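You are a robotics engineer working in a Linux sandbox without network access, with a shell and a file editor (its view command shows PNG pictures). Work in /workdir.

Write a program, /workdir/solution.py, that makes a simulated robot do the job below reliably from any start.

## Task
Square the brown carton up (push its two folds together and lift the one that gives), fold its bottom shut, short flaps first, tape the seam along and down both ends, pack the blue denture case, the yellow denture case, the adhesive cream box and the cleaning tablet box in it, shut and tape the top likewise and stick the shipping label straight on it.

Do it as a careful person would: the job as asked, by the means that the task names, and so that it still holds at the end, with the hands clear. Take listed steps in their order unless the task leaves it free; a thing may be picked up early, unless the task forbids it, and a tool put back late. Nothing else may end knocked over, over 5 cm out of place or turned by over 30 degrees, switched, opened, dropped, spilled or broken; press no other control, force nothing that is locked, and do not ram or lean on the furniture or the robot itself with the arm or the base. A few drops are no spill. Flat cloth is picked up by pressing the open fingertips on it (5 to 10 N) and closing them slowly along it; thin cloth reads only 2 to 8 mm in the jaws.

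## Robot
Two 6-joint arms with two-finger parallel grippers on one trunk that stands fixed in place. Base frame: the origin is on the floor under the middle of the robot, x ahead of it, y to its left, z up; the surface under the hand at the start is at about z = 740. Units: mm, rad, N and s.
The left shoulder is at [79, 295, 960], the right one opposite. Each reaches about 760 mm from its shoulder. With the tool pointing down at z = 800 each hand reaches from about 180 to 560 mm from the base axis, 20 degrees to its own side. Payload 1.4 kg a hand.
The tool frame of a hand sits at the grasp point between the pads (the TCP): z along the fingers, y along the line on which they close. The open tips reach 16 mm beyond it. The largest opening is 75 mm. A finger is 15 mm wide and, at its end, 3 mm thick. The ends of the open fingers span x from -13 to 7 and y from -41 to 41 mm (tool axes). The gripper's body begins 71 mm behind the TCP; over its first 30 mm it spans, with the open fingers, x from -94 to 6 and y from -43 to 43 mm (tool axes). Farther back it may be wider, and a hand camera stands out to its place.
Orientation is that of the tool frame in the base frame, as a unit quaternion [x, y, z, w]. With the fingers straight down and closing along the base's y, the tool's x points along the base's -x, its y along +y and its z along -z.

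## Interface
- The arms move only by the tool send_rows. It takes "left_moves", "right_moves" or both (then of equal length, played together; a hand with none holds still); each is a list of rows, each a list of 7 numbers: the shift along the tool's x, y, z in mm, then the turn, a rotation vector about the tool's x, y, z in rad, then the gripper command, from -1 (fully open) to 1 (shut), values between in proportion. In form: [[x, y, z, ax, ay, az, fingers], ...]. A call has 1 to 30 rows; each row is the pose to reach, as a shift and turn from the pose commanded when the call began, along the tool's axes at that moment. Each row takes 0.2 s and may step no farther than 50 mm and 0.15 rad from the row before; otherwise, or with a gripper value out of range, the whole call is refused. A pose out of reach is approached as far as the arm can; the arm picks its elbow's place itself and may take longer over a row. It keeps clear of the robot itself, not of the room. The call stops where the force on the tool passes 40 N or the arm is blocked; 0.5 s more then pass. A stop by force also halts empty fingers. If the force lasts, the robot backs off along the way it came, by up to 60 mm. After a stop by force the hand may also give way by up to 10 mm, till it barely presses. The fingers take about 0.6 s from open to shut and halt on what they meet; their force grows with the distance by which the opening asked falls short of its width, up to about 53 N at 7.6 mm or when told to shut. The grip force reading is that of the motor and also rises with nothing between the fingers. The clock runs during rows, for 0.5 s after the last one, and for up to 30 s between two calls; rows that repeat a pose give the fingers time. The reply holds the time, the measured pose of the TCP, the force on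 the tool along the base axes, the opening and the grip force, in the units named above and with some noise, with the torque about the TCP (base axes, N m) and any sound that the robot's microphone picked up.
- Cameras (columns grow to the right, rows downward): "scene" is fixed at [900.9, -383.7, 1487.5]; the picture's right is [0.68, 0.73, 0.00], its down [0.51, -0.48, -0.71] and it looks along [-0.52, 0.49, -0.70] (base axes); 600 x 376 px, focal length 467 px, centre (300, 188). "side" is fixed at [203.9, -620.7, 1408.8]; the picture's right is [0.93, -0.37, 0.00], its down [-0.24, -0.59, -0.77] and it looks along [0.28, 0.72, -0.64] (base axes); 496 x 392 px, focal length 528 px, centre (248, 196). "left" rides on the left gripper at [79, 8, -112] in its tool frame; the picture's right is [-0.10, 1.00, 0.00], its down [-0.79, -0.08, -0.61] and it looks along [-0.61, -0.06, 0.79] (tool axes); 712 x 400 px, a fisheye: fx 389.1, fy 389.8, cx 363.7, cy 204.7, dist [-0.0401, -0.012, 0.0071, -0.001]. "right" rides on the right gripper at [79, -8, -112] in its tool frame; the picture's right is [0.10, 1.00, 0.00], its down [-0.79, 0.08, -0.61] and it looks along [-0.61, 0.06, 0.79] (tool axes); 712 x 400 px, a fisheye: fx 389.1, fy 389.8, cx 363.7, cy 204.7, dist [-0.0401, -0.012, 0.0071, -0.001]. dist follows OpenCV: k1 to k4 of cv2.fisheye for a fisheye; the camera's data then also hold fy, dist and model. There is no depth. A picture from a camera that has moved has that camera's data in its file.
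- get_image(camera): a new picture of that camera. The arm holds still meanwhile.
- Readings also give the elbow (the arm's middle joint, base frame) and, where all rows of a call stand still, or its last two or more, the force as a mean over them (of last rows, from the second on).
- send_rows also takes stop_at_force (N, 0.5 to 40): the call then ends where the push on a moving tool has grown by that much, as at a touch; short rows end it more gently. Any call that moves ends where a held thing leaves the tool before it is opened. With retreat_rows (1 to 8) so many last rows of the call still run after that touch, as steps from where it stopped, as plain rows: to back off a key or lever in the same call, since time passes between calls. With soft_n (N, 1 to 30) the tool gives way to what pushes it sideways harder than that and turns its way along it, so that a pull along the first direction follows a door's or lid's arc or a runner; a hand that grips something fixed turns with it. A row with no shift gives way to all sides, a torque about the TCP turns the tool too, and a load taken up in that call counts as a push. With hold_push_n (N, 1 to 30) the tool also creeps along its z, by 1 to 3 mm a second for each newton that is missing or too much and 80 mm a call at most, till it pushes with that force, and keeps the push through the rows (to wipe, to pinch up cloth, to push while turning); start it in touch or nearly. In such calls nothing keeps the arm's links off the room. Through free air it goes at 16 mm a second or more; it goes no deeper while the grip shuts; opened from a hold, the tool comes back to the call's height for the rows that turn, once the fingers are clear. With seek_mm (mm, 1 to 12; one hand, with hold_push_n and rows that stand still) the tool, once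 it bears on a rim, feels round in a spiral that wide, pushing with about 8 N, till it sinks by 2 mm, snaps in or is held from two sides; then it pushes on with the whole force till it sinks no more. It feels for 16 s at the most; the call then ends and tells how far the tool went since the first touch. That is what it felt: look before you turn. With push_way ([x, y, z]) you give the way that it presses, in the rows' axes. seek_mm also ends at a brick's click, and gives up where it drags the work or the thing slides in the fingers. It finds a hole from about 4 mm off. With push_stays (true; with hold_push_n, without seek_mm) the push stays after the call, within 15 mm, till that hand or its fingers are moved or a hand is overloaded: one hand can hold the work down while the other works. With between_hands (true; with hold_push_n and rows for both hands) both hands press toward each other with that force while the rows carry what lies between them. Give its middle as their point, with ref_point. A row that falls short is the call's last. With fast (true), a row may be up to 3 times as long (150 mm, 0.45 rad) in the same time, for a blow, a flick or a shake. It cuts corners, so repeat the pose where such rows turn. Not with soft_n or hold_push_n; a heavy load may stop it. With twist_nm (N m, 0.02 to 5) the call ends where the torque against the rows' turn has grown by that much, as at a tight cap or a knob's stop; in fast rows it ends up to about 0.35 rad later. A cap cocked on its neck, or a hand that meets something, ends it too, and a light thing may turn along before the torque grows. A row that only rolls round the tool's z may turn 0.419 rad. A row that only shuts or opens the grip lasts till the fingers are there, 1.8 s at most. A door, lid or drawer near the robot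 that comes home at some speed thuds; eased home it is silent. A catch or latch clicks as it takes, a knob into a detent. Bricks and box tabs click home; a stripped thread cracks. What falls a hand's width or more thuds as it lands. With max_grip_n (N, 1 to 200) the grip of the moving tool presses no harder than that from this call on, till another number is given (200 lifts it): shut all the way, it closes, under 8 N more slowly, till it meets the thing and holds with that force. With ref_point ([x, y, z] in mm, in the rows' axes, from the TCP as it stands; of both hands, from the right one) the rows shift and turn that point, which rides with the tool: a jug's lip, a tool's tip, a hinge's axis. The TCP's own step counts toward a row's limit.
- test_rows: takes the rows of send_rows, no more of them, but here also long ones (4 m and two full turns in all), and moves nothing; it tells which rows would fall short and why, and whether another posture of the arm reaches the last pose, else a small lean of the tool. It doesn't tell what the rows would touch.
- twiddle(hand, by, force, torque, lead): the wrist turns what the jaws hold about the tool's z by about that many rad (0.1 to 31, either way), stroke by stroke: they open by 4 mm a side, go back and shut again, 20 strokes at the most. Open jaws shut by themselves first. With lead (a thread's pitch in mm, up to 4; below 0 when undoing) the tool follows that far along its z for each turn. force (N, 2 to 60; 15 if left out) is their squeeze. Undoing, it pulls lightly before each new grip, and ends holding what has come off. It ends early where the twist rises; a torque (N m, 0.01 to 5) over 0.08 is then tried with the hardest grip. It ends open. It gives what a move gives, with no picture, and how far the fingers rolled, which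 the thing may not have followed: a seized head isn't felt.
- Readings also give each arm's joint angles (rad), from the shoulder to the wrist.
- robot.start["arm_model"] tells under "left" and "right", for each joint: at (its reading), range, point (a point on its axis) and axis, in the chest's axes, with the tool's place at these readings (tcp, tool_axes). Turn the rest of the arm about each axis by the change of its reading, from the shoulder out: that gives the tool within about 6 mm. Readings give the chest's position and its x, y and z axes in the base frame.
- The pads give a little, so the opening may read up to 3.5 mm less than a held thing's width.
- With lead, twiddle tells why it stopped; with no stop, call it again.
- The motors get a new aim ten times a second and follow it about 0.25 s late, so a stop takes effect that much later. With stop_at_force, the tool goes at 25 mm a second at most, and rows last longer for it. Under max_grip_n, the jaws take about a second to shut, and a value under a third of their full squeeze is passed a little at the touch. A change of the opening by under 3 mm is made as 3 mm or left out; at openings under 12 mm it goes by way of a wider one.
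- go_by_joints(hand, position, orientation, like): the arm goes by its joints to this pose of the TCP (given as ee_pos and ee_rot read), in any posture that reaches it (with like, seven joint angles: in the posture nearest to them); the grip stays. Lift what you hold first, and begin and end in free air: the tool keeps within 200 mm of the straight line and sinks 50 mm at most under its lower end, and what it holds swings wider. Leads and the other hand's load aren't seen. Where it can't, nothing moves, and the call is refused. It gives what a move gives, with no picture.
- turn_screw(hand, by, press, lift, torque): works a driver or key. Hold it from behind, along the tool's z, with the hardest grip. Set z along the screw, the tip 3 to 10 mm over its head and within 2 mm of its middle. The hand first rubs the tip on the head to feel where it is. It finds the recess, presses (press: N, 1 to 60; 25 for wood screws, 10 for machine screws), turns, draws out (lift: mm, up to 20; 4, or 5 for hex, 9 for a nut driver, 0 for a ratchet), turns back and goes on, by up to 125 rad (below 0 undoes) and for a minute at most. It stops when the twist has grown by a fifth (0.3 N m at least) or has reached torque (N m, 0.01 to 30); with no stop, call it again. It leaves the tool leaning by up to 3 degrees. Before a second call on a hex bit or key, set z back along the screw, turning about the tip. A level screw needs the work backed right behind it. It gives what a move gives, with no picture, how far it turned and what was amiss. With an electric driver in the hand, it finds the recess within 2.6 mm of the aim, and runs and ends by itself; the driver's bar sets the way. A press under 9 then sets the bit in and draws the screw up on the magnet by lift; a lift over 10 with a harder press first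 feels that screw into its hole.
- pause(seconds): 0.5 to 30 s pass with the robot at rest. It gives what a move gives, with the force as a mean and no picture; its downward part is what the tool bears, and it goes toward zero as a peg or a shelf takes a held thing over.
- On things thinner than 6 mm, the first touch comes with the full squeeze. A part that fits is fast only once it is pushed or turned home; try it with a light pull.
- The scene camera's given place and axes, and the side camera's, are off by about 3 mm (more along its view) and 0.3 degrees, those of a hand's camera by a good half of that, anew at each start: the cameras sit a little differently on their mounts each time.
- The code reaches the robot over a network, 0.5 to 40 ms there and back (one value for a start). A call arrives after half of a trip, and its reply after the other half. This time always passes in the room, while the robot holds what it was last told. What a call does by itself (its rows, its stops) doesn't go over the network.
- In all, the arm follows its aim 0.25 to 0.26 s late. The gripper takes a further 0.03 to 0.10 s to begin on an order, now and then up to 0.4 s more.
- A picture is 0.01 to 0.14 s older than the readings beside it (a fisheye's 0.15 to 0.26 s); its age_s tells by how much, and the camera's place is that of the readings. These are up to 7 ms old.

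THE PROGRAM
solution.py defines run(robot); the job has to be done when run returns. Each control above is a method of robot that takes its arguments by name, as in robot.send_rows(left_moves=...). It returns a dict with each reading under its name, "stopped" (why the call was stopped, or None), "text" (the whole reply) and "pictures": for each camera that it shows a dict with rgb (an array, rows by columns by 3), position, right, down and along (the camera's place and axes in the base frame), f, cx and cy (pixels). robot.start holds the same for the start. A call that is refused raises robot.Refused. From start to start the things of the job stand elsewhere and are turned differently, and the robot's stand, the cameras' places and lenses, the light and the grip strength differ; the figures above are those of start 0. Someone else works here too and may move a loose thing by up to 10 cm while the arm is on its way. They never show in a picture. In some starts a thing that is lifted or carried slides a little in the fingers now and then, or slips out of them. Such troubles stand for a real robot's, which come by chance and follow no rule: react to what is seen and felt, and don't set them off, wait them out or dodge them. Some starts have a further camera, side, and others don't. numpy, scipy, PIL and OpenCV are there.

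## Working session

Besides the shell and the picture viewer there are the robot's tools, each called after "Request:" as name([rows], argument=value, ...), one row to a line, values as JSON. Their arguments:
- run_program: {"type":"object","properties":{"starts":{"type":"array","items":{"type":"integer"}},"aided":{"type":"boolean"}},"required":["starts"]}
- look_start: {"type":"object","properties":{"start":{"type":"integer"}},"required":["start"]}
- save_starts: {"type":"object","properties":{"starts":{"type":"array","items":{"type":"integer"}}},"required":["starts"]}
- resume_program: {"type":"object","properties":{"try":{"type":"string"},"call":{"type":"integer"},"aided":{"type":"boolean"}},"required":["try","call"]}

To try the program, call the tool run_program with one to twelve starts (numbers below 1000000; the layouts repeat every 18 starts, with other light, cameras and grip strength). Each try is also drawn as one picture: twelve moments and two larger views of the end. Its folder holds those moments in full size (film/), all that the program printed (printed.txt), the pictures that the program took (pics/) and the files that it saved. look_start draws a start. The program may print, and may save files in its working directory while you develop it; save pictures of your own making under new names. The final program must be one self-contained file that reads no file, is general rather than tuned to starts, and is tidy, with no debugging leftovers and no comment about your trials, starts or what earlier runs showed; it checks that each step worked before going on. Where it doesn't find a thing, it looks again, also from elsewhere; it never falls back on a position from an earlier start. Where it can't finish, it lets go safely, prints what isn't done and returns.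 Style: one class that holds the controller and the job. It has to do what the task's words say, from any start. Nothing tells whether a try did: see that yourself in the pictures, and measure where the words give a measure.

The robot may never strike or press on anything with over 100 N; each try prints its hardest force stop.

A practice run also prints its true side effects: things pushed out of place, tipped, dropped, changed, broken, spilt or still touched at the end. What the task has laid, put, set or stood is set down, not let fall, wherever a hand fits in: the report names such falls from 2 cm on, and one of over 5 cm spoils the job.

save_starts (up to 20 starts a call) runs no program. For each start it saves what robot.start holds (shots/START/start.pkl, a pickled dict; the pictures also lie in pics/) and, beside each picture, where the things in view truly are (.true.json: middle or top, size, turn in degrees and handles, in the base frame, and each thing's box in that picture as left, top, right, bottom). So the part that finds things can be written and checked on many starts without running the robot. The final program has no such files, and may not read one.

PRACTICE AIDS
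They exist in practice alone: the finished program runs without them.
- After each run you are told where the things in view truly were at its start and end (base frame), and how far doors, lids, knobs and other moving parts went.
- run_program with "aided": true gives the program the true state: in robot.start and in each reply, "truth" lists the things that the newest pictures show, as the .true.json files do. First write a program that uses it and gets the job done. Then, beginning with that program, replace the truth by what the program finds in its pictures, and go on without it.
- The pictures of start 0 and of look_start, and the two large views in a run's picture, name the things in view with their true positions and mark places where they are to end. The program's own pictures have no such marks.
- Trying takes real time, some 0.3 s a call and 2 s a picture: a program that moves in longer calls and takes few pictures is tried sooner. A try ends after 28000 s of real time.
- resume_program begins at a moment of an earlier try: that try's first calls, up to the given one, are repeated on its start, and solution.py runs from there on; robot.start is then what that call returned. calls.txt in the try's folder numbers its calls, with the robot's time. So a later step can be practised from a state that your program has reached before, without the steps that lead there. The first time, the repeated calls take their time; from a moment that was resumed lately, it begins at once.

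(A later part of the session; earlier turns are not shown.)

```bash
cd /workdir && cat f/10_see.py f/30_look.py f/35_find.py
```

```text
# Colours as ranges: the least and most hue, the least and most saturation, the least brightness, and their worth.
WHITE, STICKER = (-99, 399, -1, 0.16, 2.1, 1), (-99, 399, -1, 0.2, 1.5, 0)
COLOURS = {"carton": [(20, 46, 0.25, 0.5, 0.2, 1), (20, 60, 0.4, 2, 0.2, 0)], "gun": [(-15, 14, 0.42, 2, 0.3, 1)], "label": [WHITE],
           "blue denture case": [(195, 230, 0.36, 2, 0.3, 1), (198, 228, 0.15, 2, 1.5, 1), STICKER],
           "yellow denture case": [(34, 62, 0.52, 2, 0.5, 1), (30, 62, 0.8, 2, 0.4, 1), (44, 66, 0.22, 2, 2.2, 1), STICKER],
           "cleaning tablet box": [(236, 330, 0.11, 2, 0.2, 1)], "adhesive cream box": [WHITE, (110, 185, 0.12, 2, 1, 1)],
           "tape": [(15, 44, 0.55, 2, 0.7, 1), (10, 44, 0.1, 2, 1.9, 1)]}
CARD = vec(2.36, 2, 1.5)
FAINT, GLIMPSED, SEEN, WELL_SEEN = 0.4, 0.55, 0.7, 0.85
# A finger's and the palm's corners, as the hand's own camera sees them.
FINGER_RIM = np.array([(x, y, z) for x, z, thick in ((7, 16, 3), (-5, 16, 3), (7, -45, 26), (7, -62, 26), (-55, -42, 26), (-97, -56, 26)) for y in (-1, thick)])
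PALM_RIM = np.array([(x, y, z) for x in (-97, 6) for y in range(-45, 46, 10) for z in (-64, -88)])
LENS = vec(79, 0, -112)


def aimed(target, far, axes, off=25):
    """The tool's pose at which its camera has the target that far away, and that far off the fingers' line."""
    return tool_at(target, axes, LENS + times(far, vec(-sin(off), 0, cos(off))))


def camera_pose(picture):
    return vec(*picture["position"]), vec(*(picture[axis] for axis in ("right", "down", "along")))


def sharpened(rgb):
    """The picture with each pixel on the light or the dark side of an edge, not between."""
    rgb = np.float32(cv2.GaussianBlur(rgb, (0, 0), 0.8))
    light, dark = cv2.dilate(rgb, None), cv2.erode(rgb, None)
    return np.uint8(np.where((2 * rgb - light - dark).sum(-1, keepdims=True) > 0, light, dark))


def view_of(camera, picture):
    rgb = np.asarray(picture["rgb"])
    return dict(camera=camera, rgb=rgb, planes=cv2.split(sharpened(rgb)), clear=np.ones(rgb.shape[:2], np.uint8), pose=camera_pose(picture),
                focal=vec(picture["f"], picture.get("fy", picture["f"])), centre=vec(picture["cx"], picture["cy"]), bend=picture.get("dist"))


def to_pixels(view, points):
    local = (points - view["pose"][0]) @ view["pose"][1]
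    off = size(local[..., :2]) + 1e-9
    angle = np.minimum(np.arctan2(off, local[..., 2]), 1.5)
    out = np.tan(angle) if view["bend"] is None else angle * np.polyval([*view["bend"][::-1], 1], angle ** 2)
    return view["centre"] + view["focal"] * times(out / off, local[..., :2])


def to_rays(view, pixels):
    """The pixels' directions in the camera's axes."""
    flat = (pixels - view["centre"]) / view["focal"]
    out = size(flat) + 1e-9
    angle = np.arctan(out)
    for _ in range(0 if view["bend"] is None else 6):
        angle = out / np.polyval([*view["bend"][::-1], 1], angle ** 2)
    return np.concatenate([times(np.sin(angle) / out, flat), np.cos(angle)[..., None]], -1)


def sample(image, pixels):
    return ndimage.map_coordinates(image, [pixels[..., 1], pixels[..., 0]], np.float32, order=1)


def colour(view, pixels):
    return np.stack([sample(plane, pixels) for plane in view["planes"]], -1)


def cover_hull(view, points):
    hull = cv2.convexHull(to_pixels(view, points).astype(np.int32))
    cv2.polylines(cv2.fillConvexPoly(view["clear"], hull, 0), [hull], True, 0, 9)


def cover_spheres(view, centres, radii):
    radii = view["focal"][0] * 1.1 * np.minimum(radii / size(centres - view["pose"][0]), 1)
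    for centre, radius in zip(to_pixels(view, centres).astype(int).tolist(), radii):
        cv2.circle(view["clear"], centre, int(radius), 0, -1)


def likeness(rgb, name):
    """From -1 to 1, how much these colours, in shares of grey, are that thing's."""
    hue, saturation, brightness = np.moveaxis(cv2.cvtColor(np.float32(rgb).reshape(1, -1, 3), cv2.COLOR_RGB2HSV).reshape(rgb.shape), -1, 0)
    hue = (hue + 40) % 360 - 40
    return np.max([least((hue - first) / 4, (last - hue) / 4, (saturation - pale) / 0.04, (deep - saturation) / 0.04, (brightness / dark - 1) / 0.15, worth)
                   for first, last, pale, deep, dark, worth in COLOURS[name]], 0).clip(-1)


def entry(eye, rays, box):
    """At which share of each ray the box begins."""
    start, half = (np.float32(v)[..., None] for v in (apply(back(box[1]), eye - box[0]), box[2]))
    pace = 1 / (np.float32(back(box[1])) @ np.float32(rays.T) + 1e-9)
    middle, depth = -start * pace, half * abs(pace)
    near, far = np.moveaxis(middle - depth, -2, 0), np.moveaxis(middle + depth, -2, 0)
    first, last = np.maximum(np.maximum(*near[:2]), near[2]), np.minimum(np.minimum(*far[:2]), far[2])
    return np.where((first < last) & (first > 0), first, np.inf)


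def meeting(eye, rays, boxes):
    return least(*(entry(eye, rays, box) for box in boxes)) < np.inf


def matches(views):
    """Rows of two views' numbers and a ray of each toward what seems the same spot."""
    sift, seen, found = cv2.SIFT_create(1000, contrastThreshold=0.02), [], []
    for i, view in enumerate(views):
        keys, marks = sift.detectAndCompute(cv2.cvtColor(view["rgb"], cv2.COLOR_RGB2GRAY), cv2.erode(view["clear"], np.ones((7, 7))))
        if len(keys) > 9:
            marks, rays = np.sqrt(marks / marks.sum(1, keepdims=True)), to_rays(view, np.array([key.pt for key in keys]) - 0.25)
            for j, other_marks, other_rays in seen:
                unlike = 1 - marks @ other_marks.T
                best, two = unlike.argmin(1), np.partition(unlike, 1, 1)[:, :2]
                sure = (unlike.argmin(0)[best] == np.arange(len(marks))) & (two[:, 0] < 0.64 * two[:, 1])
                found.append(np.c_[np.full((len(rays), 2), (i, j)), rays, other_rays[best]][sure][::sure.sum() // 60 + 1])
            seen.append((i, marks, rays))
    return np.vstack(found)


def crossing(eyes, axes, pairs):
    """By how many pixels the paired rays miss each other, and whether they meet at a likely place."""
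    i, j = pairs[:, :2].T.astype(int)
    one, other, base = np.einsum("nij,nj->ni", axes[i], pairs[:, 2:5]), np.einsum("nij,nj->ni", axes[j], pairs[:, 5:]), eyes[j] - eyes[i]
    normal = np.cross(one, other)
    square = (normal ** 2).sum(1) + 1e-9
    far = np.array([(np.cross(base, ray) * normal).sum(1) / square for ray in (other, one)])
    return 390 * (normal * base).sum(1) / np.sqrt(square) / (np.hypot(*far) + 1e-9), (far > 80).all(0) & (far < 1200).all(0) & (square > 0.01)

    # Seeing

    def lens(self, hand, q, error):
        return within(true_pose(hand, q, error), (self.mount[hand][0] + error[11:14], spin(error[14:]) @ self.mount[hand][1]))

    def view(self, camera):
        """The camera's latest picture at its true pose, with the arms marked as hiding what is behind them."""
        view = view_of(camera, self.now["pictures"][camera])
        if camera in HANDS:
            view["angles"] = solve(camera, within(view["pose"], inverse(self.mount[camera])))[0] + self.link_angles(camera) - self.angles(camera)
            view["pose"] = self.lens(camera, view["angles"], self.error[camera])
            finger = FINGER_RIM + (0, self.now[camera + "_opening"] / 2, 0)
            for rim in finger, finger * (1, -1, 1), PALM_RIM:
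                cover_hull(view, self.point(camera, rim))
            view["clear nearby"] = view["clear"].copy()
        else:
            view["pose"] = shifted(view["pose"], self.offset[camera])
        for hand in HANDS:
            centres, radii, _ = self.spheres(hand, self.pose(hand), self.now[hand + "_opening"])
            own = 2 * len(FINGER) + len(PALM)
            shown = slice(own, own + len(self.carried[hand])) if hand == camera else slice(None)
            cover_spheres(view, centres[0, shown], radii[shown] + 7)
        self.keep(view)  #DEV
        return view

    def look(self, *cameras):
        self.call("pause", seconds=0.5)
        TRUTH.clear()  #DEV
        views = []
        for camera in cameras or (*HANDS, *self.offset):
            self.call("get_image", camera=camera)
            views.append(self.view(camera))
        return views

    def balance(self, views):
        """Finds each camera's grey from how it shows the flat carton."""
        points = within(self.bench, (vec(*np.mgrid[-170:130:8, -220:220:8], 10).reshape(-1, 3), EYE))[0]
        for camera in {view["camera"] for view in views}:
            rgb = np.vstack([colour(view, to_pixels(view, points)) for view in views if view["camera"] == camera] + [np.tile(70 * CARD, (9, 1))])
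            red, green, blue = rgb.T
            self.grey[camera] = np.median(rgb[(red > blue + 30) & (red > 1.25 * blue) & (red < 2.1 * blue) & (red < 1.35 * green)], 0) / CARD

    def hiding(self, name):
        """The boxes that may hide the thing, with what is in and on the carton."""
        return self.room(name) + [grown(within(within(self.at["carton"], pose), HULLS[other][-1]), 4) for other, pose in self.load.items()]

    def sight(self, view, points, hiding):
        """The colours at those points, and whether they are in plain view."""
        pixels, rays, grey = to_pixels(view, points), points - view["pose"][0], self.grey[view["camera"]]
        plain = np.all([sample(view["clear"], pixels) > 0.99] + [entry(view["pose"][0], rays, box) > 1 for box in hiding], 0)
        return np.minimum(colour(view, pixels) / grey, 250 / grey.max()), plain

    def find(self, name, model, views):
        """The place and turn at which the thing's colour best fills its outline and no more, as seen from above."""
        boxes, room = model(0, 0, np.arange(0, 360, 10)), self.hiding(name)
        top = max(np.max(box[0][..., 2] + apply(abs(box[1]), box[2])[..., 2]) for box in boxes)
        grid = within(self.bench, (vec(*np.mgrid[-270:401:5, -470:471:5], top - TABLE - 3), EYE))[0]
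        votes, count = -0.3, 0.6
        for view in views:
            rgb, plain = self.sight(view, grid.reshape(-1, 3), room)
            votes, count = votes + plain * likeness(rgb, name), count + plain
        chart, near = np.float32(votes / count).reshape(grid.shape[:2]), vec(*np.mgrid[-210:211:5, -210:211:5], 0)
        outlines = np.float32(meeting(1e5 * EZ, near.reshape(-1, 3) - 1e5 * EZ, boxes)).reshape(-1, *near.shape[:2])
        rings = [cv2.dilate(outline, None, iterations=3) - outline for outline in outlines]
        filled = np.array([cv2.filter2D(chart, -1, outline / outline.sum() - 0.6 * ring / ring.sum()) for outline, ring in zip(outlines, rings)])
        k, i, j = np.argwhere(filled == filled[:, 20:-20, 20:-20].max())[0]
        return *grid[i, j, :2], wrap(10 * k + heading(self.bench[1][:, 0]))

    def fit(self, name, model, guess, spans, views, hiding=None):
        """The model's parameters at which its boxes best cover the thing's colour, and how well they do."""
        guess, spans, chance = vec(*guess), vec(*spans), np.random.default_rng(0)
        best, hiding = guess, self.hiding(name) if hiding is None else hiding

        def samples(reach, blur=4, count=2400):
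            boxes = model(*(best + reach * spans * chance.uniform(-1, 1, (count // len(model(*best)), len(best)))).T)
            shares = chance.uniform(-2, 2, (len(boxes), count // len(boxes), 3)).clip(-1, 1)
            points = np.vstack([box[0] + apply(box[1], share * box[2]) for box, share in zip(boxes, shares)])
            points += chance.normal(0, blur, points.shape)
            for view in views:
                rgb, plain = self.sight(view, points, hiding)
                if plain.sum() > 9:
                    eye, worth = view["pose"][0], 1 if view["camera"] in HANDS else 0.5
                    yield eye, points[plain] - eye, worth * likeness(rgb[plain], name)

        for reach in 1, 1, 0.5, 0.25, 0.12, 0.06:
            seen = list(samples(reach))
            for step in reach * np.diag(spans)[spans > 0]:
                tried = best + np.linspace(-1, 1, 9)[:, None] * step
                boxes = model(*tried.T)
                best = tried[np.argmax(sum(meeting(eye, rays, boxes) @ like for eye, rays, like in seen) - 8 * size((tried - guess) / (spans + 1e-9)) ** 2)]
        boxes = [shifted(box, 2 * CORNERS) for box in model(*best)]
        seen = [(meeting(eye, rays, boxes).mean(0), like) for eye, rays, like in samples(0, 9)]
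        inside, outside = (sum(like[hit == side].sum() for hit, like in seen) / (30 + sum(abs(like[hit == side]).sum() for hit, like in seen)) for side in (1, 0))
        return best, (inside - outside) / 2

    def find_bench(self, views, near, span):
        """Finds the bench by its edges, and with it what stands round it."""
        def score(x, y, yaw):
            total = 0
            for view, (rim, across) in itertools.product(views, BENCH_RIMS):
                pixels = [to_pixels(view, within(level(x, y, yaw), (rim + side * width * across, EYE))[0]) for side in (-1, 1)]
                step = np.subtract(*(np.log(colour(view, side) + 10) for side in pixels))
                plain = least(*(sample(view["clear"], side) for side in pixels))
                total = total + size(times(plain, np.clip(5 * step - 4 * step.mean(-1, keepdims=True), -0.3, 0.3)).mean(-2))
            return total

        for width, reach in (20, span), (7, (20, 20, 4)):
            near = search(score, *zip(np.subtract(near, reach), np.add(near, reach)))[0]
        self.bench = level(*near)
        self.things.update({name: [within(self.bench, box)] for name, box in FURNITURE.items()})
        self.balance(views)
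        return near

    def watch(self, hand, target, *avoid, far=400):
        """Brings a free hand to its own side, clear of those spheres, with its camera on the target."""
        room, others = self.room(), [(centres, radii + 15) for centres, radii in map(all_of, (self.standing(OTHER[hand]), *avoid))]

        def score(away, *lean):
            pose = aimed(target, away, leaning(*lean))
            off = size(within(pose, (LENS, EYE))[0] - target - far * vec(-0.35, 0.5 * SIDE[hand], 0.8))
            return (least(self.gaps(self.spheres(hand, pose, 75), room, others), 45) - off / 8 - abs(lean[2]) / 10)[:, 0]

        (away, *lean), best = search(score, (far - 60, far + 200), (-30, 70), (-60, 60), (-120, 120), crowd=48)
        say("watch", hand, vec(away, *lean), best) if best < 15 else 0  #DEV
        self.travel(hand, aimed(target, away, leaning(*lean)), 75)

    def survey(self, hand):
        """Pictures of the table from postures that differ as much as they can."""
        u, v, far, *lean = np.random.default_rng(0).uniform((-40, -200, 270, -50, -70, -180), (160, 240, 420, 80, 70, 180), (5000, 6)).T
        poses = aimed(within(self.bench, (vec(u, v, 0), EYE))[0], far, leaning(*lean), 28)
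        free = np.flatnonzero(self.gaps(self.spheres(hand, poses), self.room(), [self.standing(OTHER[hand])]) > 35)
        q, chosen, views = motor_angles(hand, poses, self.error[hand])[0], [free[0]], []
        while len(chosen) < 14:
            chosen.append(free[size((q[free, None] - q[chosen]) * (2, 2, 2, 1.5, 1.5, 1)).min(1).argmax()])
        while chosen:
            nearest = chosen.pop(abs(q[chosen] - self.angles(hand)).max(1).argmin())
            self.travel(hand, row(poses, nearest), 0)
            views += self.look(hand)
        return views

    def calibrate(self, views):
        """Finds the arms' errors, and the wrist's play in each view, at which the rays to the same spots meet best."""
        pairs, q = matches(views), np.reshape([view["angles"] for view in views], (2, -1, 6))

        def lenses(shares):
            poses = []
            for hand, angles, share in zip(HANDS, q.copy(), shares.reshape(2, -1)):
                self.error[hand] = arm_error(hand, self.home[hand], share[:len(USUAL_ERROR)])
                angles[:, 3:] += 0.12 * share[len(USUAL_ERROR):].reshape(-1, 3)
                poses.append(self.lens(hand, angles, self.error[hand]))
            return joined(*poses)

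        steps = np.eye(2 * len(USUAL_ERROR) + 3 * len(views))
        shares = np.zeros(len(steps))
        for blur in 25, 12, 6, 3, 1.5, 0.8, 0.8:
            miss, likely = crossing(*lenses(shares), pairs)
            weight = likely / (blur + miss ** 2 / blur)
            slopes = np.array([crossing(*lenses(shares + step / 1000), pairs)[0] - miss for step in steps]) * 1000 * weight
            shares -= np.linalg.solve(slopes @ slopes.T + steps, slopes @ (miss * weight) + shares)
        for view, *pose in zip(views, *lenses(shares)):
            view["pose"] = pose
        say("pairs", len(pairs), (likely & (abs(miss) < 1.5)).sum(), "%.2f" % np.median(abs(miss[likely & (abs(miss) < 3)])))  #DEV

    def get_bearings(self):
        """Looks the table over, learns from the pictures how the arms are off, and finds everything."""
        views = [self.view(camera) for camera in (*HANDS, "scene")]
        self.balance(views)
        x, y, yaw = self.find("carton", flat_panels, views)
        flat = self.fit("carton", flat_panels, (x, y, wrap(yaw, 180)), (25, 25, 8), views)[0]
        bench = self.find_bench(views, flat + (24, 14, -5), (35, 40, 20))
        self.things["clutter"], views = [within(self.bench, (vec(100, 0, 0), EYE, vec(260, 420, 80)))], []
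        for hand in HANDS:
            self.watch(OTHER[hand], self.on_top(0, -230 * SIDE[hand]))
            views += self.survey(hand)
        self.calibrate(views)
        self.goal = {hand: self.pose(hand) for hand in HANDS}
        self.watch("right", self.on_top(0, -230))
        del self.things["clutter"]
        fixed = self.look(*self.offset)
        self.balance(views + fixed)
        flat = self.fit("carton", flat_panels, flat, (35, 35, 8), views)[0]
        for view in fixed:
            seen, quality = self.fit("carton", flat_panels, flat, (20, 20, 0), [view])
            self.offset[view["camera"]] = (flat - seen) * (quality > SEEN and size(flat - seen) < 25)
            say("offset", view["camera"], flat - seen, "%.2f" % quality)  #DEV
        self.find_bench(views[::2], bench, (35, 40, 12))
        TRUTH.update(EVER)  #DEV
        for name in ("label", "gun", *GOODS):
            self.spot(name, views)
        self.put_carton(lying(level(*flat), 2))
        self.judge("carton", 1)  #DEV

    def on_top(self, u, v):
        return self.bench[0] + self.bench[1] @ vec(u, v, 0)

    def on_bench(self, spheres):
        """How far the spheres stay behind the table's near edge."""
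        return ((spheres[0] - self.bench[0]) @ self.bench[1][:, 0]).min((-1, -2)) - BENCH_EDGE

    def best_fit(self, name, model, guesses, spans, views):
        """The first good fit near one of the guesses or, failing that, wherever the thing shows best."""
        anywhere = ((*self.find(name, lambda *place: model(*place, *guess[3:]), views), *guess[3:]) for guess in guesses)
        fits = []
        for guess in itertools.chain(guesses, anywhere):
            fits.append(self.fit(name, model, guess, spans, views))
            if fits[-1][1] > WELL_SEEN and len(fits) >= len(guesses):
                break
        return max(fits, key=lambda found: found[1])

    def spot(self, name, views):
        """Notes where a loose thing lies; tells whether it is seen."""
        def pose(x, y, yaw):
            return level(x, y, yaw, TABLE + SHAPES[name][1])

        known = placing(self.at.get(name, self.bench))
        (x, y, yaw), quality = self.best_fit(name, lambda *place: shape(name, pose(*place)), [known], (15, 15, 60 if name in GOODS else 20), views)
        if quality > GLIMPSED or name not in self.at:
            self.put(name, pose(x, y, known[2] + wrap(yaw - known[2], 360 if name == "gun" else 180)))
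        self.judge(name, quality)  #DEV
        return quality > GLIMPSED

    def spot_carton(self, views):
        """Notes how the carton stands or lies, as expected or as it may, with its shear and its upper flaps; tells whether it is seen."""
        states = [(self.at["carton"], self.shear), *self.maybe]
        stances = np.array([pose[1] for pose, _ in states])
        ends = vec(*(49 + 70 * cos(flaps.min()) for flaps in (self.lower, self.upper))).clip(51)

        def pose(x, y, yaw, state, shear):
            axes = stances[np.int32(state)]
            half = vec(98.5, 3.5 + 70 * cos(shear), ends[np.int32(axes[..., 2, 2] < 0)])
            return vec(x, y, TABLE + (abs(axes[..., 2, :]) * half).sum(-1)), turn(EZ, wrap(yaw, 180)) @ axes

        def model(*state):
            return panels(pose(*state[:5]), state[4], state[5:], self.lower)

        guesses = [(*place[:2], 0, state, shear, *self.upper) for state, ((place, _), shear) in enumerate(states)]
        found, quality = self.best_fit("carton", model, guesses, (25, 25, 12, 0, 20, *[25 * (stances[0, 2, 2] > 0.9)] * 4), views)
        if quality > SEEN:
            self.shear, self.maybe = found[4] if found[4] > -82 else -88, []
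            self.put_carton(pose(*found[:4], self.shear), found[5:])
        self.judge("carton", quality)  #DEV
        return quality > SEEN

    def seek(self, name):
        """Looks for the thing with the free hands, where it is expected and then over the whole table."""
        free = [hand for hand in HANDS if not self.push[hand][0].any() and not self.held[hand]]
        for target, far in (self.at[name][0], 400), *((self.on_top(60, v), 500) for v in (0, -200, 200)):
            for hand in sorted(free, key=lambda hand: SIDE[hand] * (self.goal[hand][0] - target)[1]):
                self.watch(hand, target, far=far)
            views = self.look()
            if self.spot_carton(views) if name == "carton" else self.spot(name, views):
                return views
        raise RuntimeError(f"the {name} isn't found")

    def approach(self, name, plan):
        """Brings a hand to the start of a plan for a loose thing, anew if that has moved. Gives the plan with its path set by a last look."""
        for _ in range(5):
            before, (hand, opening, path, *rest) = self.at[name], plan()
            self.make_way(hand, path)
            self.travel(hand, row(path, 0), opening)
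            if not self.spot(name, self.look(hand)):
                self.seek(name)
            if apart(before, self.at[name]) < 16:
                if apart(self.goal[hand], row(path, 0)) > 5:
                    self.travel(hand, row(path, 0), opening)
                return hand, within(self.at[name], within(inverse(before), path)), *rest
        raise RuntimeError(f"the {name} doesn't stay in its place")

    def insist(self, attempt, done, trouble, tries=3):
        """Makes the attempt and looks at the carton, until it is done."""
        while not done():
            if not tries:
                raise RuntimeError(trouble)
            self.stage(trouble)  #DEV
            attempt()
            self.seek("carton")
            tries -= 1

    def check_grip(self, *hands):
        if min(self.now[hand + "_opening"] for hand in hands) < 1.2:
            raise RuntimeError("a flap isn't in the jaws")
```

```bash
cd /workdir && cat f/40_square.py f/50_close.py f/55_turn.py
```

```text
    # Squaring

    def plan_squaring(self, flat):
        """Where the fingertips take the two folds, how the hands lean, to where the carton is slid while flat, and how far when half open."""
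        room, first = self.room("carton"), 90 + self.shear
        usual = np.clip((flat[0] - self.on_top(0, -114)) @ flat[1][:, 1], 70 * (first == 2), 110)

        def score(along, ahead, yaw, slide, *leans):
            place, gaps = within(flat, level(ahead, 10, yaw, 0)), []
            for hand, lean in zip(HANDS, (leans[:2], leans[2:])):
                path = joined(at_fold(flat, hand, along, lean, first, out=12), at_fold(place, hand, along, lean, vec(first, 60, 138), slide * vec(0, 1, 1)))
                gaps.append(self.gaps(self.spheres(hand, path, FOLD_JAWS[hand]), room, table=TABLE - 30).min(-1))
            tube = within(place, (vec(0, 70 - slide * vec(0, 1), 74), EYE))
            upright, slid = (outline(row(tube, [k]), vec(118, 97, 74)) for k in (0, 1))
            hoisting = tube[0][:, 1, 0] - 118 * tube[1][:, 0, 0, 0] - 268
            return least(*gaps, 12) + least(clearance(upright, TRUNK[:1]), clearance(slid, room) - 10, 8) + least(hoisting, 0) * 0.6 \
                + least(clearance(outline(shifted(place, 20 * EZ), vec(118, 165, 0), 9), room), 0) / 2 \
                - (abs(vec(along, ahead, yaw, slide, *leans) - (0, 0, 0, usual, 10, -30, 20, 20)) @ (0.12, 0.25, 0.5, 0.15, 0.2, 0.6, 0.2, 0.6))[:, 0]

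        shifts = np.array([(0, 60), (-20, 20)]) * (first < 20)
        (along, ahead, yaw, slide, *leans), best = search(score, (-38, 20), *shifts, (0, 200), (3, 35), (-34, -22), (3, 40), (14, 24), rounds=14)
        say("squaring", vec(along, ahead, yaw, slide, *leans), best)  #DEV
        return along, within(flat, level(ahead, 10, yaw, 0)), slide, dict(zip(HANDS, (leans[:2], leans[2:])))

    def square(self, higher):
        """Pushes the folds together, lifts the right one, and takes it well past square, as the card springs back."""
        def lie():
            return *self.at["carton"][0][:2], heading(-self.at["carton"][1][:, 2]), 90 + self.shear

        for _ in range(3):
            flat = flat_under(*lie())
            along, place, slide, leans = self.plan_squaring(flat)
            self.travel_both({hand: at_fold(flat, hand, along, leans[hand], lie()[3], out=25, up=50) for hand in HANDS}, 0)
            views = self.look()
            if self.spot_carton(views) and apart(flat, flat_under(*lie())) < 20:
                break
        # The left fingertips stand a little off their fold, and the right ones slide the carton up to them.
        flats = {hand: within(flat_under(*self.fit("carton", flat_panels, lie(), (12, 12, 0, 0), [view])[0]), (10 * EY, EYE)) for hand, view in zip(HANDS, views)}
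        first, raised = 90 + self.shear, {}
        say("own", *((flats[hand][0] - flat[0])[:2] for hand in HANDS))  #DEV

        def hands(*state, up=0, only=HANDS, **out):
            return {hand: at_fold(flats[hand], hand, along, leans[hand], *state, up=up + raised.get(hand, 0), **out) for hand in only}

        def squeeze(angle, force):
            self.press("left", place[1] @ vec(0, -0.95 * force, -1), FOLD_SPOT["left"])
            self.press("right", place[1] @ vec(0, force, -force * np.tan(rad(angle / 3))), FOLD_SPOT["right"])
            sent = self.move(10, **hands(angle))
            gap = size(np.subtract(*(self.point(hand, FOLD_SPOT[hand]) for hand in HANDS)))
            self.show("%d %d N gap %.1f" % (angle, force, gap), "lr", place)  #DEV
            return gap if sent else 0

        def opened():
            _, across, up = np.subtract(*(self.point(hand, FOLD_SPOT[hand]) for hand in HANDS)) @ place[1]
            return heading(vec(across - 190, -up))

        touching = {hand: tool_at(within(flats[hand], (vec(along, 180 * SIDE[hand] - 10, 0), EYE))[0], pose[1], vec(7, 3 * SIDE[hand], 16))
                    for hand, pose in hands(only=HANDS[:1 + (first == 2)]).items()}
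        self.follow(25, **{hand: shifted(pose, times(vec(25, 18), EZ)) for hand, pose in touching.items()})
        self.move(4, **touching)
        for hand in touching:
            self.press(hand, -4 * EZ)
        self.move(**touching)
        raised.update({hand: np.clip(self.pose(hand)[0][2] - pose[0][2], -6, 6) + higher[hand] for hand, pose in touching.items()})
        say("raised", *raised.values(), *(self.pose(hand)[0] - touching[hand][0] for hand in touching))  #DEV
        raised.setdefault("right", -5)
        self.relax("right")
        self.move(right=joined(shifted(self.goal["right"], 20 * EZ), hands(first, out=35, up=12)["right"]))
        self.opening["right"] = FOLD_JAWS["right"]
        self.follow(6, **hands(first, out=vec(22, 13, -3), only=["right"]))
        squeeze(first, min(8, 1 / sin(first)))
        flats.update(left=place, right=place)
        if first < 20:
            width = squeeze(first, 10)
            for angle, force in (14, 10), (18, 15), (21, 17), (24, 20), (27, 23), (28, 26), (28, 29):
                if squeeze(angle, force) < width - 0.5 - force / 4:
                    break
                self.correct("right")
        self.rub["right"] = np.zeros(3)
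        for angle, force in (25, 15), (32, 11.5), (40, 8.5), (50, 6), (60, 3.5):
            if angle > min(opened() + 3, max(first, 59)) and not 255 < squeeze(angle, force) < 335 - angle / 2.5:
                self.relax(*HANDS)
                self.move(**hands(angle, out=vec(10, 30), up=vec(10, 50)))
                self.maybe = [(lying(place, rest), rest - 90) for rest in (20, 60)]
                return
        self.relax("left")
        raised["left"] += 10
        raised["right"] -= 5 * (first == 2)
        self.press("right", 2 * place[1][:, 1], FOLD_SPOT["right"])
        self.follow(20, **hands(np.clip(opened() - 3, 60, 75), vec(0, 0, slide), out=vec(4, 0, 0)))
        self.show("slid", "lr", place)  #DEV
        self.follow(25, **hands(vec(75, 90, 100), slide))
        self.show("upright", "lr", place)  #DEV
        self.press("right", place[1] @ vec(0, 2, -6), FOLD_SPOT["right"])
        self.settle("right", rounds=1)
        self.move(**hands(100, slide, out=vec(20, 70), up=vec(50, 200), only=["left"]))
        self.press("right", place[1] @ vec(0, 2, -4), FOLD_SPOT["right"])
        self.move(10, **hands(vec(110, 120, 130, 138), slide, up=3, only=["right"]))
        self.call("pause", seconds=12)
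        self.show("over", "r", place)  #DEV
        self.relax("right")
        self.move(10, **hands(vec(135, 120, 105, 90, 85), slide, up=vec(10, 10, 10, 10, 60), only=["right"]))
        place = within(place, (-slide * EY, EYE))
        self.shear, self.maybe = 0, [(lying(place, rest), rest - 90) for rest in (10, 50)]
        self.put_carton(lying(place, 90))

    def square_up(self):
        heights = itertools.cycle(({"left": 0, "right": 0}, {"left": 0, "right": -2}, {"left": 1.5, "right": 1.5}))
        self.insist(lambda: self.square(next(heights)), lambda: self.shear > -9, "the carton doesn't come square", 5)

    def plan_hoisting(self):
        """The hand, and its path, that takes the lying carton by its uppermost bottom flap and stands it on its other end."""
        carton, room, plans = self.at["carton"], self.room("carton"), []
        tilt, drawn, lift = np.array([(0, 0, 0), (15, 0, 0), (30, 0.1, 6), (44, 0.55, 15), (57, 1, 15), (68, 1, 6), (79, 1, 3), (90, 1, 1)]).T
        edge = vec(0, -73.5, -118)

        def paths(side, bend, slant, along, last, ahead):
            pivot = within(carton, (edge + times(drawn * (191.5 - ahead), EZ), EYE))[0] + times(lift, EZ)
            tube = tool_at(pivot, carton[1] @ turn(EX, -tilt), edge)
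            grips = flap_grip(tube, 90, tilt - np.clip(tilt + 0.65 * bend - 4, bend, last), slant, along, 48, side)
            entering = flap_grip(carton, 90, self.upper[1], slant, along, 45)[0], grips[1][..., :1, :, :]
            return tube, joined(withdrawn(entering, vec(60, 0)), grips, withdrawn(row(grips, [-1]), 70))

        for hand, side in itertools.product(HANDS, (-1, 1)):
            def score(bend, slant, along, last, ahead):
                tube, path = paths(side, bend, slant, along, last, ahead)
                entering, sides = self.spheres(hand, row(path, [0, 1]), 75), [flap(carton, facing, 0) for facing in (0, 180)]
                return least(self.gaps(self.spheres(hand, path, 20), room).min(-1), clearance(entering, room + sides) + 8, 30,
                             clearance(outline(row(tube, slice(2, None)), vec(97, 72, 118)), room) + 18, self.on_bench(outline(row(tube, [-1]), vec(97, 72, 118), 2)) + 15) \
                    - (bend / 3 + abs(slant) / 10 + abs(along) / 6 + abs(last - 86 - 0.65 * bend) / 4 + abs(ahead) / 15)[:, 0]

            way, best = search(score, (15, 52), (-55, 55), (-40, 40), (85, 115), (-40, 60), crowd=48)
            plans.append((best, hand, *paths(side, *way)))
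            say("hoist", hand, side, way, best) if best > -20 else 0  #DEV
        return max(plans, key=lambda plan: plan[0])[1:]

    def hoist(self):
        self.square_up()
        hand, tube, path = self.plan_hoisting()
        self.make_way(hand, path, outline(tube, vec(97, 72, 118)))
        self.travel(hand, row(path, 0), 75)
        self.follow(20, **{hand: row(path, 1)})
        self.show("in", hand[0])  #DEV
        self.opening[hand] = 0
        self.move(6, **{hand: row(path, [2, 2, 2])})
        self.check_grip(hand)
        for k in range(3, 10):
            self.show("hoist", hand[0])  #DEV
            self.move(12, **{hand: row(path, k)})
            self.correct(hand)
        self.show("hoist", hand[0])  #DEV
        self.relax(hand)
        self.jaws(hand, 36)
        self.move(**{hand: row(path, -1)})
        self.maybe = [(self.at["carton"], self.shear)]
        self.put_carton(within(row(tube, -1), (np.zeros(3), turn(EZ, 180))), np.zeros(4))

    def stand_up(self):
        self.insist(self.hoist, lambda: self.at["carton"][1][2, 2] > 0.9, "the carton doesn't stand on its end")

    # Folding

    def carton_room(self, x, y, yaw):
        """How much room the standing carton has on its way to that place."""
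        *pose, half = body(self.at["carton"], 118)
        way, room = between(pose, level(x, y, yaw, pose[0][2]), vec(0.3, 0.65, 1)), self.room("carton")
        corners = np.hstack([outline(box[:2], box[2], 2)[0] for box in room]), 0
        return least(clearance(outline(way, half, 9), room), clearance(corners, [(*way, half)]), self.on_bench(outline(row(way, [-1]), half, 2)) + 30)

    def set_carton(self, target):
        """One hand takes the standing carton by a long flap and sets it there."""
        share, lift, out = np.array([(0, 0, 110), (0, 0, 52), (0, 4, 52), (0.33, 4, 52), (0.67, 4, 52), (1, 4, 52), (1, 0, 52), (1, 0, 115)]).T
        way, room, plans = shifted(between(self.at["carton"], target, share), times(lift, EZ)), self.room("carton"), []
        for hand, facing, side in itertools.product(HANDS, FACINGS[1::2], (-1, 1)):
            def gripping(slant, along):
                return flap_grip(way, facing, self.upper[facing // 90], slant, along, out, side)

            def score(slant, along):
                spheres = self.spheres(hand, gripping(slant, along), 45)
                return least(self.gaps(spheres, room).min(-1), clearance(spheres, map(flap, [way] * 2, FACINGS[::2], self.upper[::2])) + 10, 25) \
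                    - (abs(slant) / 8 + abs(along) / 4)[:, 0]

            grip, best = search(score, (-60, 60), (-50, 50), crowd=24, rounds=4)
            plans.append((best, hand, gripping(*grip)))
        best, hand, path = max(plans, key=lambda plan: plan[0])
        say("set", placing(target), hand, best)  #DEV
        self.make_way(hand, path, outline(way, vec(97, 72, 118)))
        self.travel(hand, row(path, 0), 45)
        self.follow(20, **{hand: row(path, 1)})
        self.jaws(hand, 0)
        self.check_grip(hand)
        self.show("gripped", hand[0])  #DEV
        self.move(10, **{hand: row(path, slice(2, 7))})
        self.settle(hand)
        self.show("set", hand[0])  #DEV
        self.jaws(hand, 30)
        self.move(**{hand: row(path, -1)})
        self.put_carton(target)

    def bring_carton(self, target):
        self.insist(lambda: self.set_carton(target), lambda: apart(self.at["carton"], target) < 25, "the carton doesn't get to its place")

    def spread_long_flaps(self):
        """Bends both long flaps outward, so that they are out of the short ones' way."""
        carton, first = self.at["carton"], dict(zip(HANDS, self.upper[1::2]))
        room = self.room("carton") + self.things["carton"][1::2]

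        def gripping(hand, slant, along, side):
            return flap_grip(carton, 90 * SIDE[hand], vec(first[hand], first[hand], -42, SPREAD, SPREAD), slant, along, vec(105, 52, 52, 52, 110), side)

        def arm(hand, *way):
            spheres = self.spheres(hand, gripping(hand, *way), 36)
            return spheres, least(self.gaps(spheres, room), 20).min(-1) - np.abs(vec(*way)).sum((-1, -2)) / 40

        ways = self.plan_pair(arm, (-50, 50), (-50, 50), (-1, 1))

        def hands(k):
            return {hand: row(gripping(hand, *way), k) for hand, way in ways.items()}

        self.travel_both(hands(0), 45)
        self.settle(*HANDS, rounds=1)
        self.move(8, **hands(1))
        self.opening.update(left=0, right=0)
        self.move(**hands([1] * 4))
        self.check_grip(*HANDS)
        self.move(**hands(2))
        self.show("spread", "lr", carton)  #DEV
        self.relax(*HANDS)
        self.move(**hands(3))
        self.opening.update(left=30, right=30)
        self.move(**hands([3, 3, 3, 3, 4]))
        self.put_carton(carton, (self.upper[0], SPREAD, self.upper[2], SPREAD))

    def open_wide(self):
        self.insist(self.spread_long_flaps, lambda: self.upper[1::2].max() < -6, "the long flaps don't stay out")

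    def fold_short_flaps(self):
        """A hand to each flap, so that their pushes cancel. They go well past level, as the card springs back."""
        self.bring_carton(self.taping_place())
        self.open_wide()
        carton, room, facing = self.at["carton"], self.room("carton") + self.things["carton"][2::2], {"left": 0, "right": 180}
        folding, out = np.r_[-20, -32, np.linspace(-20, 121, 13)], np.r_[92, 62, np.linspace(53, 47, 13)]

        def pushing(hand, x, y, roll, dx, dy):
            share = np.linspace(0, 1, 15)
            return tool_at(on_flap(carton, facing[hand], folding, 0, out), leaning(x + share * dx + (out - 60).clip(0) / 3, y + share * dy, roll))

        def arm(hand, *way):
            spheres = self.spheres(hand, pushing(hand, *way))
            gaps = least(self.gaps(spheres, room), self.slant_gaps(spheres, *(flap(carton, end, folding.clip(-5)) for end in (0, 180))), 18)
            return spheres, gaps.min(-1) - (np.hypot(*way[:2]) / 5 + np.hypot(*way[3:]) / 30)[:, 0]

        ways = self.plan_pair(arm, (-40, 60), (-60, 60), (-180, 180), (-30, 30), (-30, 30))

        def hands(k):
            return {hand: row(pushing(hand, *way), k) for hand, way in ways.items()}

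        self.travel_both(hands(0), 0)
        self.follow(25, **hands([0, 1]))
        for k, angle in enumerate(folding[2:], 2):
            for hand in HANDS:
                self.press(hand, -np.clip(angle / 3, 0, 4.5) * flap(carton, facing[hand], angle)[1][:, 0])
            if not self.follow(20, **hands(k)):
                break
        self.call("pause", seconds=8)
        self.show("short %d" % folding[k], "lr", carton)  #DEV
        self.relax(*HANDS)
        self.move(20, **hands([*range(k, min(k, 5), -1), 0]))
        self.put_carton(carton, np.where((1, 0, 1, 0), 0.6 * max(angle, 0), self.upper))

    def fold_long_flaps(self, target):
        """The right hand sets the carton to the target by its right flap and rolls that over the short flaps, which the left keeps down.
        Then the left hand folds the other flap."""
        carton, room, (_, last, _, spread) = self.at["carton"], self.room("carton"), self.upper
        rolled, folding = np.linspace(spread, 60, 4), np.linspace(last - 20, 97, 12)
        yielding = np.interp(folding, (-5, 15, 35), (60, 52, 43))

        def spanning(sideways, lean, across):
            return within(target, tool_at(vec(0, across, np.full(4, 42)), turn(EX, sideways) @ turn(EY, lean) @ frame(-EZ, EX)))

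        def pushing(along, x, y, roll, dx, dy):
            share = np.linspace(0, 1, 12)
            return tool_at(on_flap(target, 90, folding, along, 54), leaning(x + share * dx, y + share * dy, roll))

        def first(slant, where, *span):
            free = joined(flap_grip(carton, -90, spread, slant, where, vec(100, 52)), flap_grip(target, -90, 44, slant, where, vec(52, 115)))
            right, left = self.spheres("right", flap_grip(target, -90, rolled, slant, where), 4), self.spheres("left", spanning(*span), 75)
            return least(self.gaps(self.spheres("right", free, 45), room).min(-1), self.gaps(right, room, [left]).min(-1), 20,
                         box_gap(right, body(target)).min((-1, -2)) + 12, self.gaps(left, room).min(-1),
                         self.gaps(left, [flap(target, 90, last), flap(target, -90, rolled)]).min(-1) + 5) \
                - (abs(where / 20) + abs(span[1] / 3) + abs(span[2] / 20))[:, 0]

        def second(*way):
            left, right = self.spheres("left", pushing(*way)), self.spheres("right", rolling(yielding), 4)
            gaps = least(self.gaps(left, room, [right]), self.slant_gaps(left, flap(target, 90, folding.clip(last - 5))), 18)
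            return gaps.min(-1) - (abs(way[0]) / 10 + np.hypot(*way[1:3]) / 6 + np.hypot(*way[4:]) / 30)[:, 0]

        def rolling(angle, out=52, place=target):
            return flap_grip(place, -90, angle, slant, where, out)

        (slant, where, *span), best = search(first, (20, 75), (-75, -20), (-45, 10), (-4, 4), (0, 40))
        say("long", vec(slant, where, *span), best)  #DEV
        way, best = search(second, (-70, 0), (-40, 60), (-60, 60), (-180, 180), (-30, 30), (-30, 30))
        say("second", way, best)  #DEV
        holding, path = row(spanning(*span), 0), pushing(*way)
        self.make_way("right", joined(rolling(spread, 100, carton), rolling(spread)))
        self.travel("right", rolling(spread, 100, carton), 45)
        self.follow(20, right=rolling(spread, 52, carton))
        self.jaws("right", 0)
        self.check_grip("right")
        self.show("gripped", "r", carton)  #DEV
        self.move(10, right=joined(shifted(self.goal["right"], 3 * EZ), shifted(rolling(spread), 3 * EZ), rolling(spread)))
        self.settle("right")
        self.show("set", "r", target)  #DEV
        self.put_carton(target)
        if spread < 15:
            self.travel("left", withdrawn(holding, 125), 75)
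            self.follow(25, left=withdrawn(holding, 25))
            self.follow(10, left=holding)
            self.settle("left", rounds=1)
            self.show("shorts", "l", target)  #DEV
            self.follow(16, left=holding, right=rolling(rolled[1:]))
            self.show("roll", "lr", target)  #DEV
            self.relax("left")
            self.move(left=withdrawn(holding, 125))
        self.put_carton(target, (80, last, 80, 60))
        self.travel("left", shifted(row(path, 0), 20 * target[1][:, 1]), 0)
        self.settle("left", rounds=1)
        self.show("outside", "lr", target)  #DEV
        for k, angle in enumerate(folding):
            force = np.clip((angle - last) / 2, 0, 6) * flap(target, 90, angle)[1][:, 0]
            self.press("left", -force)
            self.press("right", force * (1, 1, 0))
            self.move(20, left=row(path, k), right=rolling(yielding[k]))
            self.correct("left")
            self.show("push %d" % angle, "lr", target)  #DEV
        self.relax("right")
        self.jaws("right", 25)
        self.move(right=rolling(vec(40, 25), 115))
        self.show("both", "lr", target)  #DEV
        self.relax("left")
        self.move(left=joined(row(path, [10, 8, 6]), shifted(row(path, 6), 70 * EZ)))
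        self.put_carton(target, (80, 52, 80, 32))

    def hold_shut(self):
        """The right hand comes down on the rims of both long flaps."""
        carton = self.at["carton"]
        path = across_seam(carton, 15, vec(11, -4, -32, -20, 0), vec(100, 72, 60, 34, 0), vec(60, 60, 56, 44, 38))
        self.make_way("right", path)
        self.travel("right", row(path, 0), 14)
        for k in range(1, 5):
            self.follow(12, right=row(path, k))
            self.show("down", "r", carton)  #DEV
        self.relax("right")
        self.press("right", -11 * EZ, HEEL)
        self.settle("right", rounds=1)
        self.follow(12, right=row(path, -1))
        self.put_carton(carton, np.full(4, 90))
        self.show("hold", "r", carton)  #DEV

    def lift_off(self):
        """The right hand leaves the seam, straight up from where it is."""
        self.relax("right")
        self.move(right=shifted(self.pose("right"), apply(self.at["carton"][1], vec(0, vec(0, 0, 0, -93), vec(4, 4, 28, 55)))))

    def fold_flaps(self):
        if self.upper[3] < 15:
            self.insist(self.fold_short_flaps, lambda: self.upper[::2].min() > 50, "the short flaps don't stay folded")
        self.stage("long flaps")  #DEV
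        self.station = self.taping_place()
        self.fold_long_flaps(self.station)

    def shut_end(self):
        """Folds the flaps in, the short ones first, and has the right hand hold them all down."""
        def folded():
            return self.upper.min() > 70 or self.upper[1::2].min() > 15 and apart(self.at["carton"], self.station) < 45

        self.insist(self.fold_flaps, folded, "the long flaps don't stay folded")
        self.stage("hold")  #DEV
        self.hold_shut()
        self.seek("carton")
        if self.upper.min() < 70:
            raise RuntimeError("the long flaps don't shut")

    # Turning over

    def plan_tumbling(self):
        """The carton's way through a quarter turn forward, and that of the fingertips on its long walls."""
        (place, axes), room, share = self.at["carton"], self.room("carton"), np.linspace(0, 1, 7)
        bulk, first, spot = (vec(0, 0, -33.5), EYE, vec(98, 73, 84.5)), wrap(heading(axes[:, 1]) - 90, 180), vec(-38, 0, -5 * axes[2, 2])

        def carrying(x, y, yaw):
            across = turn(EZ, first + share * (yaw - first))
            turned = across @ turn(EY, 90 * share) @ turn(EZ, -first) @ axes
            high = TABLE + abs(turned[..., 2, :]) @ bulk[2] - turned[..., 2, :] @ bulk[0] + 8 * (share % 1 > 0)
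            return vec(place[0] + share * (x - place[0]), place[1] + share * (y - place[1]), high), turned, across

        def pinching(hand, path, cone, aim, off=0):
            point = within((path[0], path[2] @ turn(EY, 90 * share)), (spot + times(SIDE[hand] * (73.5 + off), EY), EYE))[0]
            return tool_at(point, path[2] @ turn(EY, aim + 75 * share) @ turn(EX, SIDE[hand] * (90 - cone)))

        def score(x, y, yaw, *ways):
            path = carrying(x, y, yaw)
            arms = [self.spheres(hand, joined(row(pinching(hand, path, *way, 25 - 11 * share), [0, 6]), pinching(hand, path, *way)))
                    for hand, way in zip(HANDS, (ways[:2], ways[2:]))]
            rim, foot = (outline(row(within(path[:2], bulk)[:2], k), bulk[2]) for k in ([2, 4, 6], [6]))
            if len(x) == 1: say("   ", *(self.gaps(arm, room).min() for arm in arms), sphere_gap(*arms).min(), clearance(rim, room)[0], self.on_bench(foot)[0])  #DEV
            return least(self.gaps(arms[0], room, arms[1:]), self.gaps(arms[1], room), 30).min(-1) + least(clearance(rim, room), self.on_bench(foot) + 35, 15) \
                - ((ways[0] + ways[2]) / 10 + np.hypot(x - 380, y - place[1]) / 12 + abs(yaw - first) / 5)[:, 0]

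        way, best = search(score, (310, 500), (-140, 260), (-20, 45), *[(43, 60), (85, 200)] * 2, crowd=64, rounds=14)
        say("pinch", first, way, best); best < 15 and score(*way[:, None, None])  #DEV
        path = carrying(*way[:3])
        return path, lambda off: {hand: pinching(hand, path, *lean, off) for hand, lean in zip(HANDS, (way[3:5], way[5:]))}

    def tumble(self):
        """Pinches the carton behind its middle, so that its own weight helps to turn it."""
        path, pinching = self.plan_tumbling()

        def hands(k, off=0):
            return {hand: row(way, k) for hand, way in pinching(off).items()}

        self.travel_both(hands(0, 28), 0)
        self.follow(15, **hands(0, 12))
        self.settle(*HANDS, rounds=1)
        self.move(4, **hands(0))
        for k in range(7):
            for hand in HANDS:
                self.press(hand, -9 * SIDE[hand] * path[2][k, :, 1])
            self.follow(20, **hands(k))
            self.show("gap %d" % size(self.point("left") - self.point("right")), "lr", (path[0][k], path[2][k]))  #DEV
            if size(self.point("left") - self.point("right")) < 130:
                break
        self.relax(*HANDS)
        self.move(**hands([k] * 3))
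        self.move(6, **{hand: shifted(pose, times(vec(0, 25), EZ)) for hand, pose in hands(k, 14).items()})
        self.maybe = [(self.at["carton"], self.shear)]
        self.put_carton(row(path[:2], -1))

    def turn_over(self):
        self.insist(self.tumble, lambda: self.at["carton"][1][2, 2] < -0.9, "the carton doesn't turn over", 6)
        self.lower, self.shear = np.full(4, 90.0), -self.shear
        self.put_carton(within(self.at["carton"], (np.zeros(3), turn(EY, 180))), np.zeros(4))
```

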